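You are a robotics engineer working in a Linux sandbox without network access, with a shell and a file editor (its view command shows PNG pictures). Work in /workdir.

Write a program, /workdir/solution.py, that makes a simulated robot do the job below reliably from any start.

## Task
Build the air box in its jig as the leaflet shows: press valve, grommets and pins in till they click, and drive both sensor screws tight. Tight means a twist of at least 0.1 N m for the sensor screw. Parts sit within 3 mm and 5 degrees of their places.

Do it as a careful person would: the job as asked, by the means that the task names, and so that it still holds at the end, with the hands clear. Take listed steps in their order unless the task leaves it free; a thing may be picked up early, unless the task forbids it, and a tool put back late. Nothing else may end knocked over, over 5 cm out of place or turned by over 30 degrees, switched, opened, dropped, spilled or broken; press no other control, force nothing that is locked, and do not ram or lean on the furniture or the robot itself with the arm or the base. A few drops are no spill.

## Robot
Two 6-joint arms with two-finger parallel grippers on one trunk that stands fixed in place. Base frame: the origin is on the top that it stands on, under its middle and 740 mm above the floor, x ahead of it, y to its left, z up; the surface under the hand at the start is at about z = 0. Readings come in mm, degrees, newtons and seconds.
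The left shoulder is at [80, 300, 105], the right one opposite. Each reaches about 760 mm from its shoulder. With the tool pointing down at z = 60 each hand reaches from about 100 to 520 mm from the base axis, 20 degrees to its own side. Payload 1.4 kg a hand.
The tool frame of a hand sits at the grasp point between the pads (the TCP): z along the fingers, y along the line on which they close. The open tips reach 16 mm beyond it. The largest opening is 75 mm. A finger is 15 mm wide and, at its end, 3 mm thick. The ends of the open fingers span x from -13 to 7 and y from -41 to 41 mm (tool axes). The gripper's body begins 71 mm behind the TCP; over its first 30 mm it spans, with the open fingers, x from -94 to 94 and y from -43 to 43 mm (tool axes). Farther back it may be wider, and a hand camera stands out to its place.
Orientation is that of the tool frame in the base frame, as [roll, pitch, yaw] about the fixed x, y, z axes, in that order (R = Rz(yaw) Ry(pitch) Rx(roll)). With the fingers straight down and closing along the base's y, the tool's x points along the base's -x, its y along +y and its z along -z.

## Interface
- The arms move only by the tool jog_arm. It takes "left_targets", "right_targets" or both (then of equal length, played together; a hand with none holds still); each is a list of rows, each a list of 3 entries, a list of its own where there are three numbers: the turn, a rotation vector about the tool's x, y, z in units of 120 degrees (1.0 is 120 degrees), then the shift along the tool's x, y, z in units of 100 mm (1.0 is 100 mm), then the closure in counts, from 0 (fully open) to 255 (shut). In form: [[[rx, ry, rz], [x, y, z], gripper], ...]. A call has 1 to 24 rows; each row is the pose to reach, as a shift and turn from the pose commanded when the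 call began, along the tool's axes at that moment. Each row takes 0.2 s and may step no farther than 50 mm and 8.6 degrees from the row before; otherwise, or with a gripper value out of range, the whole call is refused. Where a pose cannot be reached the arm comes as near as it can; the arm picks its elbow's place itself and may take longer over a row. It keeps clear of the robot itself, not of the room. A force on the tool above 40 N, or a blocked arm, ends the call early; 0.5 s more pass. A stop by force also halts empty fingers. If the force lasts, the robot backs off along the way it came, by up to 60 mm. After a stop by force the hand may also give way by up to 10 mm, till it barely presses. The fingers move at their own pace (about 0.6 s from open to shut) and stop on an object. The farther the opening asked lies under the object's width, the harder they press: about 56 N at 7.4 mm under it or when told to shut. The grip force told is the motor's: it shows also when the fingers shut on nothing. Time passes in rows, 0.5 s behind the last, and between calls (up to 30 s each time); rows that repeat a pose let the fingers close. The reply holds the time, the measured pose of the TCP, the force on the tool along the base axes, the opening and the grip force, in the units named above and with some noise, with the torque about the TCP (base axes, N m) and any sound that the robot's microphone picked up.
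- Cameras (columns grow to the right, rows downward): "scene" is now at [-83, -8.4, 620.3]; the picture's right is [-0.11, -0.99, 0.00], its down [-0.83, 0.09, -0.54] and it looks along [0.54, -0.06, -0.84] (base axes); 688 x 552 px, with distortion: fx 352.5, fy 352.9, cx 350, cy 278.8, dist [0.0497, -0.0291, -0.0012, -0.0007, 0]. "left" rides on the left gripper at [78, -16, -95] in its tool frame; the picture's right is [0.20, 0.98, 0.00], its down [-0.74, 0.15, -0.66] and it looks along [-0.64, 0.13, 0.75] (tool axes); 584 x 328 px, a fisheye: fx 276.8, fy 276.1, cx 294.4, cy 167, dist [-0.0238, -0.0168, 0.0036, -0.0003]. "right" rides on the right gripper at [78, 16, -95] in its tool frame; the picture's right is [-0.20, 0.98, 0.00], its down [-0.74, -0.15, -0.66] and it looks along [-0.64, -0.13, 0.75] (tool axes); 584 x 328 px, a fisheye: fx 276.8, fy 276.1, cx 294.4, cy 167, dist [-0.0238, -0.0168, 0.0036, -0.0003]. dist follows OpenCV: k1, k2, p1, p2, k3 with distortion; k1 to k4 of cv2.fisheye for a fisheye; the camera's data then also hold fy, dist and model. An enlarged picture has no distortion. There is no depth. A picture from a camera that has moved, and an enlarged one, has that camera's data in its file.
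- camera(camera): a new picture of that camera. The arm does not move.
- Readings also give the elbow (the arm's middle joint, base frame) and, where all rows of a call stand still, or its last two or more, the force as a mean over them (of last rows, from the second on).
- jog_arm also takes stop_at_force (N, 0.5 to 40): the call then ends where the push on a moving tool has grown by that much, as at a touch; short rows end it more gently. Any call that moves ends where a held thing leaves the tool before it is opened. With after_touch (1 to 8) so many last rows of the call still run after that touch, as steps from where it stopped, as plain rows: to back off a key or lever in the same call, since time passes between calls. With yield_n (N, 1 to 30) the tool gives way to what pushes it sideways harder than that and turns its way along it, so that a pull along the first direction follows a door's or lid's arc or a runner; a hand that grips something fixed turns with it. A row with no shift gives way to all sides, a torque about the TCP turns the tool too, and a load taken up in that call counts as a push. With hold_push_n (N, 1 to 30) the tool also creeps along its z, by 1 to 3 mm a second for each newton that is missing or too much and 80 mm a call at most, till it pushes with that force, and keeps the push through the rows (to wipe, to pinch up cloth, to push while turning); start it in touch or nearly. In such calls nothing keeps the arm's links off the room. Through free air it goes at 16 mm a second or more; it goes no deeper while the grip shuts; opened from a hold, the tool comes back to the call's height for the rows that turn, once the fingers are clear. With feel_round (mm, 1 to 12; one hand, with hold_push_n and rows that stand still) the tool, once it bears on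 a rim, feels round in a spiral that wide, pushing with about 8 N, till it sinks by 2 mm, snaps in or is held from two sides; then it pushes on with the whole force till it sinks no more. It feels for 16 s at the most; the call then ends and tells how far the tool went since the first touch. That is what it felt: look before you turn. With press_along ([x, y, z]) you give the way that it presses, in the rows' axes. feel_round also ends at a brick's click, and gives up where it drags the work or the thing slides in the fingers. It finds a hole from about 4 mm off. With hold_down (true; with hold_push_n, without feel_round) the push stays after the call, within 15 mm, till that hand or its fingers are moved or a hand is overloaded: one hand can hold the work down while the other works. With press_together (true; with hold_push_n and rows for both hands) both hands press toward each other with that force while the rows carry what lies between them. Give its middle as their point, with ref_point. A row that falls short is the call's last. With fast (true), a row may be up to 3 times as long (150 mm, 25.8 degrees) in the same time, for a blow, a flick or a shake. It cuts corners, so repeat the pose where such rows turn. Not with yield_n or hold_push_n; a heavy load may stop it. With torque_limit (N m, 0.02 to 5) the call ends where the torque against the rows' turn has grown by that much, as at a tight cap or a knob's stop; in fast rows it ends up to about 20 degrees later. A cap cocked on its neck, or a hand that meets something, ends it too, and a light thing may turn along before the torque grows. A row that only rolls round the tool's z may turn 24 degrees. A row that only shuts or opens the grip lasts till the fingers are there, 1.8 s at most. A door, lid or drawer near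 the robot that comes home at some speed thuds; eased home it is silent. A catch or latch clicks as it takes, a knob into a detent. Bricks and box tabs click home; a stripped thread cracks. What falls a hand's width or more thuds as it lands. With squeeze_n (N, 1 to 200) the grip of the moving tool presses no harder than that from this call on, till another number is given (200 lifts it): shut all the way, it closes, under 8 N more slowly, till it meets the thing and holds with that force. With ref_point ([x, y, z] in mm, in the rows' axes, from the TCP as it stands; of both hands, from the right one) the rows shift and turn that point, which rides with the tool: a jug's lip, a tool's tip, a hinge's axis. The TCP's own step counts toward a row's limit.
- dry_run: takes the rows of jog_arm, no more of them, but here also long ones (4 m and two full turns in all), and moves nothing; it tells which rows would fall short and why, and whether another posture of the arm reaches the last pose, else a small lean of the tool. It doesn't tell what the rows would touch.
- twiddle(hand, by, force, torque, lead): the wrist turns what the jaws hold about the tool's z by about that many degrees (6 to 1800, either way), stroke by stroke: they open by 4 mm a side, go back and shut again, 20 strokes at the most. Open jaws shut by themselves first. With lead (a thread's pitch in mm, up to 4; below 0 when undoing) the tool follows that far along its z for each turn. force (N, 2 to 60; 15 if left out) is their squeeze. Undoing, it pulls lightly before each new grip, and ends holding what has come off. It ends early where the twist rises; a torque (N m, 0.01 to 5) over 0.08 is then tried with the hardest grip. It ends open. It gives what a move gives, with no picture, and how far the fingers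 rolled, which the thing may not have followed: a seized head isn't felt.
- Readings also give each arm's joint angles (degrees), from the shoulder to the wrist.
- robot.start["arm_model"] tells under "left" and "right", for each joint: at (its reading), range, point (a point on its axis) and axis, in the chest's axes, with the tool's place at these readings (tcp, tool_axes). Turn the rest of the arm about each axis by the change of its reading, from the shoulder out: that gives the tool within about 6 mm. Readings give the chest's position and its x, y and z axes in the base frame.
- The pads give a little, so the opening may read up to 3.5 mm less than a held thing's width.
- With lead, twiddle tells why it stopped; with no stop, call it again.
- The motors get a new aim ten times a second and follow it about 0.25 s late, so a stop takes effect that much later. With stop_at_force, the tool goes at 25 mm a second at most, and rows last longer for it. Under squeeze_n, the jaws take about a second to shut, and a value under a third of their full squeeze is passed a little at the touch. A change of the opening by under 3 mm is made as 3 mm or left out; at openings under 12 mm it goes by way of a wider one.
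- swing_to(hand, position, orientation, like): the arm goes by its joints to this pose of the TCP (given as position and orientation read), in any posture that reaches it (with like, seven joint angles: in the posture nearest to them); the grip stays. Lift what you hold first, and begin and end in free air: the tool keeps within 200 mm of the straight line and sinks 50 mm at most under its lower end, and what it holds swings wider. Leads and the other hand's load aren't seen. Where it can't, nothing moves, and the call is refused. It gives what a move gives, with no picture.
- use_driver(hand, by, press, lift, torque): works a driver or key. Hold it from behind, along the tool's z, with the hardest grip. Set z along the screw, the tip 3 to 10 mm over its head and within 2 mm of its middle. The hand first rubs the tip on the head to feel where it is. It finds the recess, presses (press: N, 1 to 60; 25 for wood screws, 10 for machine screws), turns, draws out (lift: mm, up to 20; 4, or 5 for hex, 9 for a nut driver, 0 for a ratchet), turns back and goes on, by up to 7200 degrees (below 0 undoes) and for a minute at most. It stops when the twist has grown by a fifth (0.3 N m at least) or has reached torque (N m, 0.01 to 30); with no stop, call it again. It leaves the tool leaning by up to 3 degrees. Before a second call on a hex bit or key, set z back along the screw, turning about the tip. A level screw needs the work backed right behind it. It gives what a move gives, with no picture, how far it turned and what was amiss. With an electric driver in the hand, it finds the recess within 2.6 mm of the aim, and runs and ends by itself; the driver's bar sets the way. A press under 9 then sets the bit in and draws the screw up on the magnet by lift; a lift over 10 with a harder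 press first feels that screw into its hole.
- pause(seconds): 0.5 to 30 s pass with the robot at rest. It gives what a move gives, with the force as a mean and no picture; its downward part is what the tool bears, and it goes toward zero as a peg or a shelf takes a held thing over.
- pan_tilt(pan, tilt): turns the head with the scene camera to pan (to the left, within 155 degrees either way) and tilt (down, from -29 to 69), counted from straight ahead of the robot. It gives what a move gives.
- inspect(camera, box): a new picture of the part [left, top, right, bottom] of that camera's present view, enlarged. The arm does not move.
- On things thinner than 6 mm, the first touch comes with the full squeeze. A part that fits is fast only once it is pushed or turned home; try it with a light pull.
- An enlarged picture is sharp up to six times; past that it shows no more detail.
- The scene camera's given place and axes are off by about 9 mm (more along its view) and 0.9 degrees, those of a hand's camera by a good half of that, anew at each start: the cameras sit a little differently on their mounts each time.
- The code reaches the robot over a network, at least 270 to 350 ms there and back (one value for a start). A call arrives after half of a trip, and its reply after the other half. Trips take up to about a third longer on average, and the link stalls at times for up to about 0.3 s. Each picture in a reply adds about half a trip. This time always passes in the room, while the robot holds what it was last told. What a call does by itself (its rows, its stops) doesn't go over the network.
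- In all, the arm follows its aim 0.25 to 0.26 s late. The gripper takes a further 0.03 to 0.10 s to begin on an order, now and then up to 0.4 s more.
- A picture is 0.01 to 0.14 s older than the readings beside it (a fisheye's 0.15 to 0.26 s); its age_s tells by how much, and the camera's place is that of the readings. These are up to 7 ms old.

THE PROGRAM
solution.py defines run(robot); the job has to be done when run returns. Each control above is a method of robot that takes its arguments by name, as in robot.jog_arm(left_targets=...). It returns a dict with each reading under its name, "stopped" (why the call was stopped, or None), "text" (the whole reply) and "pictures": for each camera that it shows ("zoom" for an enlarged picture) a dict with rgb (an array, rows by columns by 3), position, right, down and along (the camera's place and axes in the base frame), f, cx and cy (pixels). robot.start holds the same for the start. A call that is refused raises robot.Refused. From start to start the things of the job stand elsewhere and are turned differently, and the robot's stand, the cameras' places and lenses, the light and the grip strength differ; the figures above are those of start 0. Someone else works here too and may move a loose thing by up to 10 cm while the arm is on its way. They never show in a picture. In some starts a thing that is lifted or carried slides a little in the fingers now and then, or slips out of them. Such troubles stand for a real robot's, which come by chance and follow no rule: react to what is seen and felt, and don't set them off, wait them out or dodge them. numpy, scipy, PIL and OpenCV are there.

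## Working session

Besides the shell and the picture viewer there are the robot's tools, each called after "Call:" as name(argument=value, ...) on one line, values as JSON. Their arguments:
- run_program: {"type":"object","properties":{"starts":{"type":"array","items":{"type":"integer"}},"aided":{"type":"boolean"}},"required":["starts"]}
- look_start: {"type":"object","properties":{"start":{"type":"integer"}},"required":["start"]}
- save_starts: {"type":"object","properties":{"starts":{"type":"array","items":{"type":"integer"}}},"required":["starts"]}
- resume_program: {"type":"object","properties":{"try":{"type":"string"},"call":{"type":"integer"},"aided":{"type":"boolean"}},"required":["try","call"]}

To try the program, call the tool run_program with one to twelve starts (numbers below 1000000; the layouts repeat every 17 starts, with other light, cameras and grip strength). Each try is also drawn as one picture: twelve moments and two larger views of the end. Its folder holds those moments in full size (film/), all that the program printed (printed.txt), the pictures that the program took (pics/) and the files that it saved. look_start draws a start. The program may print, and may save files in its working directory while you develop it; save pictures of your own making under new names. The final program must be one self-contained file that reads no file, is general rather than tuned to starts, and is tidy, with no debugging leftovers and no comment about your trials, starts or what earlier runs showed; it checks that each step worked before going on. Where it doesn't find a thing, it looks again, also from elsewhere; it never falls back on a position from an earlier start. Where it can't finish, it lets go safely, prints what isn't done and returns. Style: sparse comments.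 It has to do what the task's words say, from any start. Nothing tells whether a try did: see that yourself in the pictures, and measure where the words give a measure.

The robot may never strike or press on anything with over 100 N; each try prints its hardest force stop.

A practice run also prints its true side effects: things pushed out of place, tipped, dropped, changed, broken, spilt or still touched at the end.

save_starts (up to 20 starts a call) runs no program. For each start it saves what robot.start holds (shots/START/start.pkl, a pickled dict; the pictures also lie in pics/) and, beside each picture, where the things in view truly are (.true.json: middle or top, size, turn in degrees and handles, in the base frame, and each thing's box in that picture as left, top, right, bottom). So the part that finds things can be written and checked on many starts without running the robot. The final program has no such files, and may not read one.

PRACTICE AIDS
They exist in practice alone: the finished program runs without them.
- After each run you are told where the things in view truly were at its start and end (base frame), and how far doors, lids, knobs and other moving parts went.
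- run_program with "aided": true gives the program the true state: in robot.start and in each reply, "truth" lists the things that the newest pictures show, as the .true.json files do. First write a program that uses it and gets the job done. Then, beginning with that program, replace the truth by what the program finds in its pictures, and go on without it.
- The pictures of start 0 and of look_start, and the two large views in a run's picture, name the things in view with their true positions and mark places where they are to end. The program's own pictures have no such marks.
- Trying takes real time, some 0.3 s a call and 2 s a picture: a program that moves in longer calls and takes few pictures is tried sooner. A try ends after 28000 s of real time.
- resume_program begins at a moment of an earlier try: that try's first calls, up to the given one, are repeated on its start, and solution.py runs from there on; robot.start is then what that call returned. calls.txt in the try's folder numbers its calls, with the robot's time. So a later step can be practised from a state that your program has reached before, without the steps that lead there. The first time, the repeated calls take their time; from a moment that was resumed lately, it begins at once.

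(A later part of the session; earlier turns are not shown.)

```bash
cd /workdir && ls && wc src/*.py
```

```text
dev
lg.sh
mk.sh
mont.py
mos
ov.sh
pics
runs
shots
solution.py
src
start0
tr.py
   104    335   2300 src/a_geom.py
   145    856   6726 src/b_shape.py
   183   1127   7557 src/c_models.py
   246   1592  12167 src/d_vision.py
   341   2256  16932 src/e_arm.py
   373   2925  20417 src/f_plan.py
   309   1976  16839 src/g_find.py
   559   3614  29736 src/h_hands.py
   286   1428  13125 src/i_job.py
  2546  16109 125799 total
```

```bash
cd /workdir && cat src/h_hands.py
```

```text
# ---------------------------------------------------------------- seeing and moving with a hand

SURE = spread((.3, .3, .2, .1, .1, .1))
FIRM = .13


class Lost(Setback):
    """A part is not where it was thought to be."""

    def __init__(self, part):
        super().__init__(f'the {part.kind} is not where it was')
        self.part = part


class Cramped(Setback):
    """There is no room for the hand."""


class Hunch:
    """What a held part may be off by against its seat, most of all along the camera's ray, as weighted samples."""

    def __init__(self, seat, ray, doubt, chance):
        self.errors = doubt * (chance.normal(0, .8, (3000, 3)) + chance.normal(0, 2.2, (3000, 1)) * ray)
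        self.seat, self.weights = seat, np.full(3000, 1 / 3000)

    def best_aim(self):
        """The shift that is likeliest to find the seat, and how unsure its height is."""
        hits = distance.cdist(self.errors[:500, :2], self.errors[:, :2]) < self.seat.mouth - .3
        shares = hits[np.argmax(hits @ self.weights)] * self.weights
        error = np.average(self.errors, 0, shares)
        return -error, math.sqrt(np.average((self.errors[:, 2] - error[2]) ** 2, 0, shares))

    def felt(self, off, stop):
        """Takes in where the part came to rest; gives the chance that it is in its seat, no higher than stop."""
        true, depth = self.errors + off, self.seat.depth

        def anywhere(low, high):
            return expit((true[:, 2] - low) * 2) * expit((high - true[:, 2]) * 2) / (high - low)

        enters = .01 + .9 * expit((self.seat.mouth - norm(true[:, :2], axis=1)) / .3)
        inside = self.weights * enters * anywhere(-2, stop)
        caught = .3 * np.exp(-.6 * (true[:, 2] - depth) ** 2) + .3 * anywhere(stop, depth + 2) + 3e-4
        weights = inside + self.weights * (1 - enters) * caught
        self.weights = weights / weights.sum()
        return inside.sum() / weights.sum()


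class Hand(Arm):
    """An arm that knows the bench."""

    def __init__(self, robot, name, bench):
        super().__init__(robot, name)
        self.bench, self.is_parked, self.grey = bench, False, np.zeros(3)
        self.handicap = {kind: np.zeros(len(grips.poses)) for kind, grips in GRIPS.items()}
        self.grip = self.taken = self.grip_width = None
        self.chance = np.random.default_rng(1)

    def call(self, control, **arguments):
        try:
            super().call(control, **arguments)
        except Stopped as stop:
            if self.held and 'left the tool' in str(stop):
                self.lose()
            raise

    def lose(self):
        part, self.held = self.held, None
        raise Lost(part)

    def around(self):
        """All that may hide something from the camera."""
        if self.held:
            self.held.T = self.T @ self.grip
        return self.bench.things + [Thing(fingers_shape(self.width), self.T)]

    def load(self):
        if self.held:
            shape = self.held.shape
            return apply(self.grip, shape.points[::1 + len(shape.points) // 150])

    def high(self, azimuth):
        """A posture above all things, as near to this azimuth as the pole allows."""
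        return np.array([self.side * max(self.side * azimuth, -40), -5, 85, 65, 0, 0.])

    def travel(self, goal, opening=None, then=()):
        """Goes to these readings along a way that is clear, provided that the postures then are allowed as well."""
        if np.isnan([goal, *then]).any():
            raise Setback('out of reach')
        if self.is_parked:
            self.is_parked = False
            self.play([self.high(self.q[0]), self.high(goal[0])])
        widest = max(self.width, opening or 0)
        chain = route(self, self.q, goal, self.bench.ground(self.held), widest, self.load())
        if chain is None:
            raise Setback('no clear way')
        pace = 26 if self.held and self.held.kind in LARGE else 38

        def eased(length):
            t = np.linspace(0, 1, math.ceil(length / pace + 2.5) + 1)[1:]
            ramp = min(.5, 2.5 / len(t))
            return length * np.interp(t, *zip(*[(u, np.clip(u, 0, ramp) ** 2 / (2 * ramp) + np.clip(u - ramp, 0, None)
                                                 - np.clip(u - 1 + ramp, 0, None) ** 2 / (2 * ramp))
                                                for u in np.linspace(0, 1, 50)])) / (1 - ramp)

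        path = resample(chain, eased)[0]
        self.check(np.array([*path[::-1 - len(path) // 12][::-1], *then]), widest)
        self.steer(path, rest=3, opening=opening)

    def rise(self, height):
        self.steer(climb(self, self.q, np.linspace(0, height, 5)[1:])[1:])

    def park(self):
        """Swings the arm out of the head's view."""
        if not self.is_parked:
            try:
                self.travel(self.high(self.q[0]))
            except Setback:
                self.rise(80)
            self.play([self.high(self.q[0]), self.high(145 * self.side), np.array([145 * self.side, 25, 60, 85, 0, 0])])
            self.is_parked = True

    def find_eye(self, views):
        """Where the camera sits on the hand, from how the open fingers show in it."""
        fingers = Thing(fingers_shape(self.width), inv(self.eye))
        fingers.cov = spread((8, 8, 12, .7, .7, .7))
        for view in views:
            view.T = pose()
        if len(views) == 1:
            starts = []
            for depth in range(-20, 21, 4):
                fingers.T = shifted(inv(self.given_eye), inv(self.given_eye)[:3, 3] * depth / 125)
                points, tangents = views[0].visible(fingers, (), 200)
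                shifts = np.c_[grid(16, 1.), np.zeros(len(grid(16, 1.)))]
                scores = views[0].scores(apply(fingers.T, points), tangents @ fingers.T[:3, :3].T, shifts, 3)
                starts.append((scores.max(), shifted(fingers.T, shifts[scores.argmax()])))
            fit_best(views[0], fingers, (), [T for _, T in sorted(starts, key=lambda s: -s[0])[:4]])
        fingers.T = pose(fingers.T[:3, 3], inv(self.given_eye)[:3, :3])
        refine([(view, fingers) for view in views], [fingers], (), (3, 2, 1.5, 1, 1))
        self.eye = inv(fingers.T)
        return views[-1].support(fingers)[0]

    def landmarks(self, view, others, unsure=()):
        return [t for t in self.bench.all(*PLATES, *LARGE)
                if t is not self.held and t not in unsure and len(view.visible(t, others)[0]) > 30]

    def lock_on(self, view, others, unsure):
        """Brings the camera near to its true pose, from several starts unless one of them fits well."""
        start, results = view.T, []
        view.cov = view.cov + spread((1.5, 1.5, 1.5, .25, .25, .25))
        doubt = math.sqrt(np.linalg.eigvalsh(view.cov[3:, 3:]).max())
        for k, view.T in enumerate([start] + scattered(start, .6 * view.cov, 8)):
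            marks = self.landmarks(view, others, unsure)
            if marks:
                if k:
                    aim_view(view, marks, others, 4 * doubt + .5, np.linspace(-2, 2, 5) * min(doubt, 2.5))
                refine([(view, t) for t in marks], [view], others, (8, 5, 5, 3, 3, 1.5)[2 * (doubt < .7):] + (1.5,), [start])
                scores = np.array([view.support(t, others, 1.5 + (doubt > .7)) for t in marks])
                results.append((np.average(scores[:, 0], weights=scores[:, 1] + 1) + .02 * (k == 0), view.T))
            if not results or max(r[0] for r in results) > (.65 if k > 1 else .72 if k else .85):
                break
        view.T = max(results, key=lambda r: r[0])[1] if results else start

    def locate(self, view, others, unsure=()):
        """Fits the camera and the large things in view to one another; gives those that were seen."""
        view.T, view.cov, _ = self.camera()
        prior = view.T
        self.lock_on(view, others, unsure)
        if self.calibrated:
            self.P[self.LOCAL, self.LOCAL] += np.diag(between(prior, view.T) ** 2) / 2
        view.cov, marks = self.camera()[1], self.landmarks(view, others, unsure)
        while marks:
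            free = [view] + marks
            before = [x.T for x in free]
            cov = refine([(view, t) for t in marks], free, others, means=[prior] + before[1:])
            seen = [t for t in marks if view.support(t, others)[0] > .45]
            if len(seen) == len(marks):
                self.learn(view.T, cov[:6, :6])
                for k, t in enumerate(marks, 1):
                    t.cov = cov[6 * k:6 * k + 6, 6 * k:6 * k + 6] * .9 + .1 * t.cov + .3 * SURE
                break
            for x, T in zip(free, before):
                x.T = T
            marks = seen
        view.T = self.camera()[0]
        return marks

    def outlooks(self, points, farthest):
        """Postures high over the bench, and which of the points the camera would have before it in each."""
        q = self.chance.uniform((-60, -10, 60, 35, -40, -90), (100, 50, 140, 82, 40, 90), (3000, 6)) * (self.side, 1, 1, 1, 1, 1)
        q = q[self.bench.ground().clearance(self, q, OPEN, care=3) > 45]
        cameras = self.frames(q)[-1] @ self.eye
        p = (points - cameras[:, None, :3, 3]) @ cameras[:, :3, :3]
        return q, (norm(p[..., :2], axis=2) < .5 * p[..., 2]) & (p[..., 2] < farthest)

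    def calibrate(self):
        """Looks at the large things from several postures, until the hand's true place is known."""
        views, good = [], 0
        q, shown = self.outlooks(np.vstack([apply(t.T, t.shape.points[::len(t.shape.points) // 40])
                                            for t in self.bench.all(*PLATES, *LARGE)]), 430)
        counts = np.sort(shown.sum(1))[::-1]
        q = q[np.argsort(-shown.sum(1))[:np.clip(np.sum(counts > .4 * counts[0]), 12, 150)]]
        for _ in range(9):
            gains = [np.linalg.slogdet(J @ self.P @ J.T + SURE)[1] for J in (self.model(x)[1] for x in q)]
            k = np.argmax(gains - norm(q - self.q, axis=1) / 80)
            self.travel(q[k], OPEN)
            q = np.delete(q, k, 0)
            view = self.picture(self.T[:3, 3])
            if self.find_eye(views + [view]) > .5:
                views.append(view)
                good += bool(self.locate(view, self.around()))
            if good >= 4:
                self.calibrated = True
                return
        raise Setback(f'the {self.name} hand does not find itself in its pictures')

    def look(self, *unsure):
        """A picture of what lies before the fingers, with the hand's place and its load's fitted to it."""
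        view = self.picture(self.T[:3, 3])
        self.grey = grey_point(view, self.grey)
        if self.held:
            self.see_grip(view)
        self.locate(view, self.around(), unsure)
        return view

    def sweep(self, points):
        """Looks for the missing small parts at these points; gives the points that the hand cannot see."""
        q, shown = self.outlooks(points, 330)
        worth = np.ones(len(points))
        while (shown @ worth).max(initial=0) > 6 and any(map(self.bench.missing, SMALL)):
            k = np.argmax(shown @ worth / (1 + norm(q - self.q, axis=1) / 300))
            self.travel(q[k], OPEN)
            view, others = self.look(), self.around()
            self.bench.find_table(from_above(view, coloured(view, 'mat', self.grey)))
            self.bench.find_small([view], self.picture, self.grey, others[-1:])
            worth[shown[k]] *= .4 * hidden(view.T[:3, 3], points[shown[k]], others)
            shown[k] = False
        return points[worth > 0]

    def close_up(self, part, view):
        """Screws are too small and dull for the whole picture."""
        return self.picture(part.middle, 45) if part.kind == 'screw' else view

    def see_grip(self, view):
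        """Finds how the load sits between the fingers, starting from how it was taken."""
        part, others = self.held, self.around()
        if self.width < self.grip_width - 4.5:
            self.lose()
        if len(view.visible(part, others)[0]) < .6 * len(view.visible(part, others[-1:])[0]):
            return
        view = self.close_up(part, view)
        between_pads, part.T = self.T @ pose(PAD, rx(-90)), self.T @ self.taken
        before, lever = part.T, carried(part.T[:3, 3] - apply(self.T, PAD))
        part.cov = lever @ spread((1.5, .7, 1.5, 1.5, 3, 1.5), self.T) @ lever.T
        starts = [before] + best_of(search(view, part, others, 3, (-3, 0, 3), 2, between_pads), 2)
        support = near = fit_best(view, part, others, starts, .005)
        if support < .75:
            best, part.T = part.T, before
            turns = np.arange(-60, 61, 3 if part.kind in LARGE else 6)
            support = fit_best(view, part, others, best_of(search(view, part, others, 12, turns, 5, between_pads), 5))
            if support < near + .12:
                support, part.T = near, best
        if support > (.75 if part.kind in LARGE and support == near else .5):
            ray, moved = unit(part.middle - view.T[:3, 3]), part.middle - apply(before, part.shape.middle)
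            slid = norm(np.r_[np.cross(ray, moved), between(before, part.T)[3:] / 2]) > 3.5
            if part.kind not in LARGE and not slid:
                # One picture tells little of how far away a small thing is.
                part.T = shifted(part.T, -.8 * (ray @ moved) * ray)
            self.grip = inv(self.T) @ part.T
            self.taken = self.grip if slid else self.taken
        self.around()

    def see_part(self, part):
        """Finds a loose part again near where it was; tells whether it lies much as was thought."""
        view = self.close_up(part, self.look(part))
        others, large, before = self.around(), part.kind in LARGE, part.T
        part.cov = spread((3, 3, 1, .3, .3, 2) if large else (3, 3, .6, 1.5, 1.5, 8))
        upright = part.kind in HEADS and abs(part.T[2, 2]) > .95
        turns = [0] if upright else (-4, -2, 0, 2, 4) if large else range(-30, 31, 6)
        support = fit_best(view, part, others, best_of(search(view, part, others, 10, turns, 3), 3))
        if support < .8 and not large:
            rival, match = self.bench.match(view, part.kind, view.project(apply(before, part.shape.middle)),
                                            self.bench.ground(*self.bench.loose(*SMALL)), [t for t in others if t is not part])
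            if rival > support + .05:
                support, part.T = rival, match.T
        if support < .5:
            part.T = before
            self.bench.mistakes.append(part.middle)
            raise Lost(part)
        if large:
            self.locate(view, others)
        return angle(part.T[:3, 2], before[:3, 2]) < 15 and norm(between(before, part.T)[:3]) < 15

    def vantage(self, part, shunned=()):
        """The cost and the readings of the best posture for seeing a part from aslant, away from the shunned places."""
        T = pose(part.middle * (1, 1, 0) + (apply(part.T, part.shape.corners)[:, 2].max() + 30) * UP)
        costs = grip_costs(self, part.kind, T, self.bench.ground(), lift=0, grips=TOUCHES)
        tools = (T @ TOUCHES.turns[None] @ TOUCHES.poses[:, None])[np.isfinite(costs)]
        if not len(tools):
            return np.inf, None
        q, eyes = self.reach(tools), (tools @ self.eye)[:, :3, 3]
        costs = (costs[np.isfinite(costs)] / 2 + np.abs([angle(eye - part.middle, UP) - 45 for eye in eyes]) / 8
                 + norm(q - self.q, axis=1) / 150 + sum(np.maximum(90 - norm(eyes - p, axis=1), 0) / 8 for p in shunned))
        points = apply(part.T, part.shape.points[::1 + len(part.shape.points) // 60])
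        points = points[points[:, 2] > part.middle[2]]
        others = [t for t in self.bench.things if t is not part]
        for k, index in enumerate(np.argsort(costs)):
            costs[index] += 8 * (hidden(eyes[index], points, others).mean() if k < 40 else 1)
        return costs.min(), q[costs.argmin()]

    def gauge(self, part, home):
        """Fits a part that should be in its seat, be it high or leaning; tells whether it is there."""
        view, before = self.close_up(part, self.look(part)), part.T
        others, round_ = self.around(), part.kind in HEADS
        part.T, part.cov = home, spread((.4, .4, 4, 1.5, 1.5, .1) if round_ else (1.5, 1.5, 3, 1.5, 1.5, 1.5))
        starts = [raised(home, height) for height in (0, 2, 4, 7, 11, 16) + (-4, -7) * (part.kind == 'screw')]
        starts += [] if round_ else best_of(search(view, part, others, 6, (-3, 0, 3), 2), 2)
        support = fit_best(view, part, others, starts, .003)
        if support < .72:
            straight, found = part.T, []
            for way, tilt, height in itertools.product(range(0, 360, 45), (10, 20) if round_ else (3, 6), (4, 9)):
                part.T = home @ pose(R=rot(rz(way) @ (tilt, 0, 0))) @ pose(height * UP)
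                found += search(view, part, others, 3)
            part.cov = spread((2, 2, 3, 4, 4, .1 if round_ else 2))
            leaning = fit_best(view, part, others, best_of(found, 6))
            support, part.T = (leaning, part.T) if leaning > support + .1 else (support, straight)
        if support > .5 and (part.kind in ('housing', 'cover', 'screw')
                             or self.bench.colour_share(view, part, self.grey, others) > .3):
            return True
        part.T = before
        return False

    def tool_for(self, part, T, G, width, push=0., lift=30., slack=3.5, like=None):
        """The best tool pose for holding a part by the grip G with the part at T; one much like a known one will do."""
        grips = Grips([(G, width, 0.)], GRIPS[part.kind].angles)
        tools = T @ grips.turns @ G
        changes = np.array([norm(between(self.T if like is None else like, tool)) for tool in tools])
        if like is not None and changes.min() < 7:
            return tools[changes.argmin()]
        costs = grip_costs(self, part.kind, T, self.bench.ground(part), push, lift, grips, slack)[0]
        if not np.isfinite(costs.min()):
            raise Cramped(f'no room for the hand at the {part.kind}')
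        return tools[np.argmin(costs + changes * (.001 if like is None else .2))]

    def way_in(self, part, tool, width):
        """The tool's pose, shifted aside if need be, and the opening that keep the fingers farthest from a part."""
        spares = opening_for(part.kind, width) - width - np.array([0, 3.5, 7])
        gaps, tools, openings = map(np.array, zip(*[
            (gap, tool @ pose((0, side * (spare / 2 - gap), 0)), width + spare)
            for spare in spares for gap in np.linspace(spare / 2, .4, 6) for side in (1, -1)]))
        ground, q = self.bench.ground(part), self.reach(tools)
        k = np.argmax(gaps - sum(9 * ~(ground.clearance(self, q, openings, care=care) > -3) for care in (0, -1)))
        return tools[k], openings[k]

    def pick(self, part, k, slack):
        """Takes a part up by its k-th grip, unless it turns out to lie otherwise than planned."""
        G, width = GRIPS[part.kind].poses[k], GRIPS[part.kind].widths[k]
        tool = self.tool_for(part, part.T, G, width, slack=slack)
        above = max(30, apply(part.T, part.shape.corners)[:, 2].max() + 12 - apply(tool, TIP)[:, 2].min())
        self.travel(climb(self, self.joints(tool), [above])[1], opening_for(part.kind, width), [self.joints(tool)])
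        if not self.see_part(part):
            return
        tool, opening = self.way_in(part, self.tool_for(part, part.T, G, width, slack=slack, like=tool), width)
        self.line(raised(tool, above - 16), opening=opening)
        self.settle(raised(tool, above - 16), weights=np.diag([1, 1, .3, .3, .3, .3]), within=1, tries=2)
        self.line(tool, 7)
        self.settle(tool, weights=np.diag([1, 1, 1, .3, .3, .3]), within=1, tries=2)
        off = between(inv(G), inv(self.T) @ tool @ inv(G)) * (1, 0, 1, 0, 1, 0)
        self.shut()
        if not width - 4 < self.width < width + 3:
            self.let_go()
            raise Lost(part)
        self.held, self.grip_width = part, width
        self.grip = self.taken = nudged(inv(G), off)
        self.rise(28)
        self.look()

    def shut(self):
        """Shuts the fingers; their knock on a thin wall may stop the call."""
        try:
            self.fingers(0)
        except Stopped:
            self.fingers(0)

    def let_go(self, rise=30):
        part, self.held = self.held, None
        if part:
            part.T = self.T @ self.grip
        self.bench.jostle()
        self.play([self.q + self.lag(0)] * 3, [self.opening] * 2 + [max(self.width + 7, 12)])
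        self.rise(rise)

    def set_down(self, T):
        part = self.held
        tool = self.tool_for(part, T, inv(self.grip), self.grip_width)
        self.travel(self.joints(raised(tool, 22)), then=[self.joints(tool)])
        self.look()
        tool = self.tool_for(part, T, inv(self.grip), self.grip_width, like=tool)
        self.line(raised(tool, 5), 8)
        self.settle(raised(tool, 5), weights=np.diag([.3, .3, 1, .4, .4, .1]), within=1, tries=2)
        self.line(raised(tool, -1), 3)
        self.let_go()
        part.T = T

    def insert(self, host, seat, goal):
        """Feels the held part into its seat, presses it as hard as the grip allows and lets go; tells whether it clicked."""
        part, place, self.sounds = self.held, inv(host.T) @ goal, ''
        tool = self.tool_for(part, goal, inv(self.grip), self.grip_width, seat.push, seat.lift)
        self.travel(self.joints(raised(tool, seat.lift)), then=[self.joints(tool)])
        for doubt in (1, 1.4, 1.8):
            for first in (True, False):
                self.look()
                tool = self.tool_for(part, host.T @ place, inv(self.grip), self.grip_width, lift=seat.depth + 3, like=tool)
                if first:
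                    self.line(raised(tool, seat.depth + 7), 8)
            if self.feel_way(tool, seat, host.T[:3, 1] * (-1 if seat.at[1] > 0 else 1), doubt):
                self.let_go(min(seat.lift + 10, 30))
                return self.clicked
            self.bench.jostle()
            self.line(raised(tool, seat.depth + 9), free=False)
        raise Setback(f'the {part.kind} does not go in')

    def feel_way(self, tool, seat, inward, doubt):
        """Tries the held part at the likeliest places round the tool's pose at home; tells whether it went in.

        Where the picture leaves its height open, a long shank first touches the face beside the hole.
        """
        tip = apply(self.grip, (0, 0, self.held.shape.corners[:, 2].min()))
        hunch = Hunch(seat, tool[:3, :3] @ unit(tip - self.eye[:3, 3]), doubt, self.chance)

        def off():
            return apply(self.T, tip) - apply(tool, tip) + .6 * UP

        for attempt in range(8):
            shift, unsure = hunch.best_aim()
            beside = not attempt and unsure > 1.2 and seat.kind in ('pin', 'screw')
            aim = shifted(tool, shift + beside * (seat.mouth + 3) * inward)
            self.tap(aim, tip, seat.depth, unsure)
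            for _ in range(0 if beside and off()[2] > seat.depth - 5 else 6):
                height = off()[2] - shift[2]
                self.stir(aim, tip, np.clip(height + 1.5, 1, 7), 2.5 * (seat.kind in SMALL), 1 if seat.kind == 'screw' else 1.5)
                if self.clicked or not 1.2 < off()[2] - shift[2] < height - 2:
                    break
            likely = hunch.felt(off(), seat.stop)
            if seat.push and likely > .15 and not self.clicked:
                if not self.press(aim, tip, seat.push):
                    return False
                likely = hunch.felt(off(), seat.stop if likely > .9 else 3)
            if self.clicked or likely > .9:
                return True
        return False

    @property
    def clicked(self):
        return bool(re.search('snap|click', self.sounds))

    def tap(self, tool, tip, depth, unsure):
        """Brings the held part over the mouth of its seat, and lowers it a little way in with one joint alone."""
        kind, over = self.held.kind, 4 + 1.3 * unsure
        q = self.joints(raised(tool, depth - 1))
        rate = jacobian(self.frames(q), apply(tool, tip))[2, 1]
        above = self.model(q + (0, over / rate, 0, 0, 0, 0))[0]
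        self.line(above, 4, free=self.T[2, 3] > above[2, 3] - 2)
        self.settle(above, tip, np.diag([1, 1, .25, 1, 1, 1.3] if kind in LARGE else [1, 1, .25, .2, .2, .02 if kind in HEADS else .4]),
                    .6, 4)
        sink = (apply(tool, tip)[2] + depth - 4.5 - .7 * unsure - apply(self.T, tip)[2]) / rate
        with suppress(Stopped):
            self.steer([self.q + (0, sink * k / 4, 0, 0, 0, 0) for k in (1, 2, 3, 4)], free=False)

    def stir(self, tool, tip, sink, force, sway):
        """Lowers a point of the tool and bears down on it, while a sideways force goes round to free it from edges."""
        point = apply(self.T, tip)
        start = shifted(tool, point - apply(tool, tip))
        path = [self.joints(raised(start, -sink * min(k / 8, 1))) for k in range(1, 12)]
        forces = [rz(50 * k) @ (sway * (k < 9), 0, -force) for k in range(11)]
        with suppress(Stopped):
            self.steer(path, rest=1, free=False, push=wind_up(self.frames(self.q), np.array(forces), point))

    def press(self, tool, tip, most):
        """Pushes a point of the tool down, harder and harder, until something clicks; tells whether it kept its footing."""
        point, home = apply(self.T, tip), apply(tool, tip)
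        q = self.joints(shifted(tool, point - home - np.clip(point[2] - home[2], 0, 6) * UP))
        with suppress(Stopped):
            for force in np.linspace(0, most, math.ceil(most / 7) + 1)[1:]:
                self.steer([q], rest=3, free=False, push=wind_up(self.frames(q), -force * UP, point))
                now = apply(self.T, tip)
                footing = norm((now - point)[:2]) < 9 and now[2] > home[2] - 7
                if self.clicked or not footing:
                    return self.clicked or footing
        return True

    def touch_for(self, part, force):
        """The cost and the pose of the shut fingers for pressing on a part's top."""
        T = pose(apply(part.T, TOPS[part.kind]))
        costs = grip_costs(self, part.kind, T, self.bench.ground(), force, 15, TOUCHES, 2.5)
        k, s = np.unravel_index(costs.argmin(), costs.shape)
        return costs[k, s], T @ TOUCHES.turns[s] @ TOUCHES.poses[k]

    def push_down(self, part, force, high):
        """Presses a part that stands this high with the shut fingers; tells whether it clicked."""
        tool = self.touch_for(part, force)[1]
        tip, self.sounds = apply(inv(tool) @ part.T, TOPS[part.kind]), ''
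        self.travel(self.joints(raised(tool, 14)), 0, [self.joints(tool)])
        self.look()
        self.line(raised(tool, 4), 6)
        self.settle(raised(tool, 4), tip, np.diag([1, 1, .3, .1, .1, .1]), .8, 3)
        self.line(raised(tool, -2.5), 3, free=False)
        self.stir(tool, tip, 2, 4, 1.5)
        self.press(raised(tool, -high - 1), tip, force)
        self.bench.jostle()
        self.steer([self.q], rest=0, free=False)
        self.rise(25)
        return self.clicked

    def turn_screw(self, cover, hole, tools, height, strokes, push):
        """Turns a screw whose head is this high over the flange, stroke by stroke; tells whether it got tight."""
        tools = inv(cover.T) @ tools
        middle = len(tools) // 2
        self.travel(climb(self, self.joints(cover.T @ tools[middle]), [height + 16])[1], ROUND_SCREW)
        self.look()
        tools, foot = cover.T @ tools, apply(cover.T, (*hole, FLANGE))
        self.line(raised(tools[middle], height + 7))
        self.settle(raised(tools[middle], height + 7), apply(inv(tools[middle]), foot), np.diag([1, 1, .3, .3, .3, .1]), .6, 4)
        tools = tools[np.linspace(0, len(tools) - 1, math.ceil(len(tools) / 1.75)).round().astype(int)]
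        level = np.array([self.joints(T) for T in tools])
        up = np.array([self.joints(raised(T, 1)) for T in tools]) - level
        newton = np.array([wind_up(self.frames(q), -UP, foot) for q in level])
        sinks, idle, firm = (angle(tools[0, :3, 1], tools[-1, :3, 1]) - 6) / 360, None, 0
        try:
            for _ in range(strokes):
                riding = height < 4
                path, bear = level + up * (0 if riding else height - 3.5), newton * 2.5 * riding
                if idle is None:
                    self.steer([path[len(path) // 2]], free=False)
                    self.steer(path[len(path) // 2:], rest=0, free=False)
                    self.stroke(path, bear, bear, ROUND_SCREW)
                    idle = self.twist
                self.stroke(path, bear, bear if riding else newton * push, 0)
                if not 7 < self.width < 11.5:
                    break
                firm = firm + 1 if riding and self.twist - idle > FIRM else 0
                if firm == 3:
                    return True
                height = max(0, height - sinks)
            return False
        finally:
            self.steer([self.q], rest=0, free=False)
            self.fingers(ROUND_SCREW)
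            self.rise(20)

    def stroke(self, path, bear, push, opening):
        """From the end of a path: opens, goes back along it, closes to an opening and follows it again."""
        ways = np.sign(np.gradient(path, axis=0))
        back = [q + self.lag(-way) + b for q, way, b in zip(path, ways, bear)][::-1]
        ahead = [q + self.lag(way) + p for q, way, p in zip(path, ways, push)]
        eased = [path[-1] + self.lag(0) + bear[-1]] * 2
        self.play(eased + back[1:] + back[-1:] * 2 + ahead[1:] + ahead[-1:] * 2,
                  [self.opening] + [ROUND_SCREW] * (len(path) + 1) + [opening] * (len(path) + 2))
```

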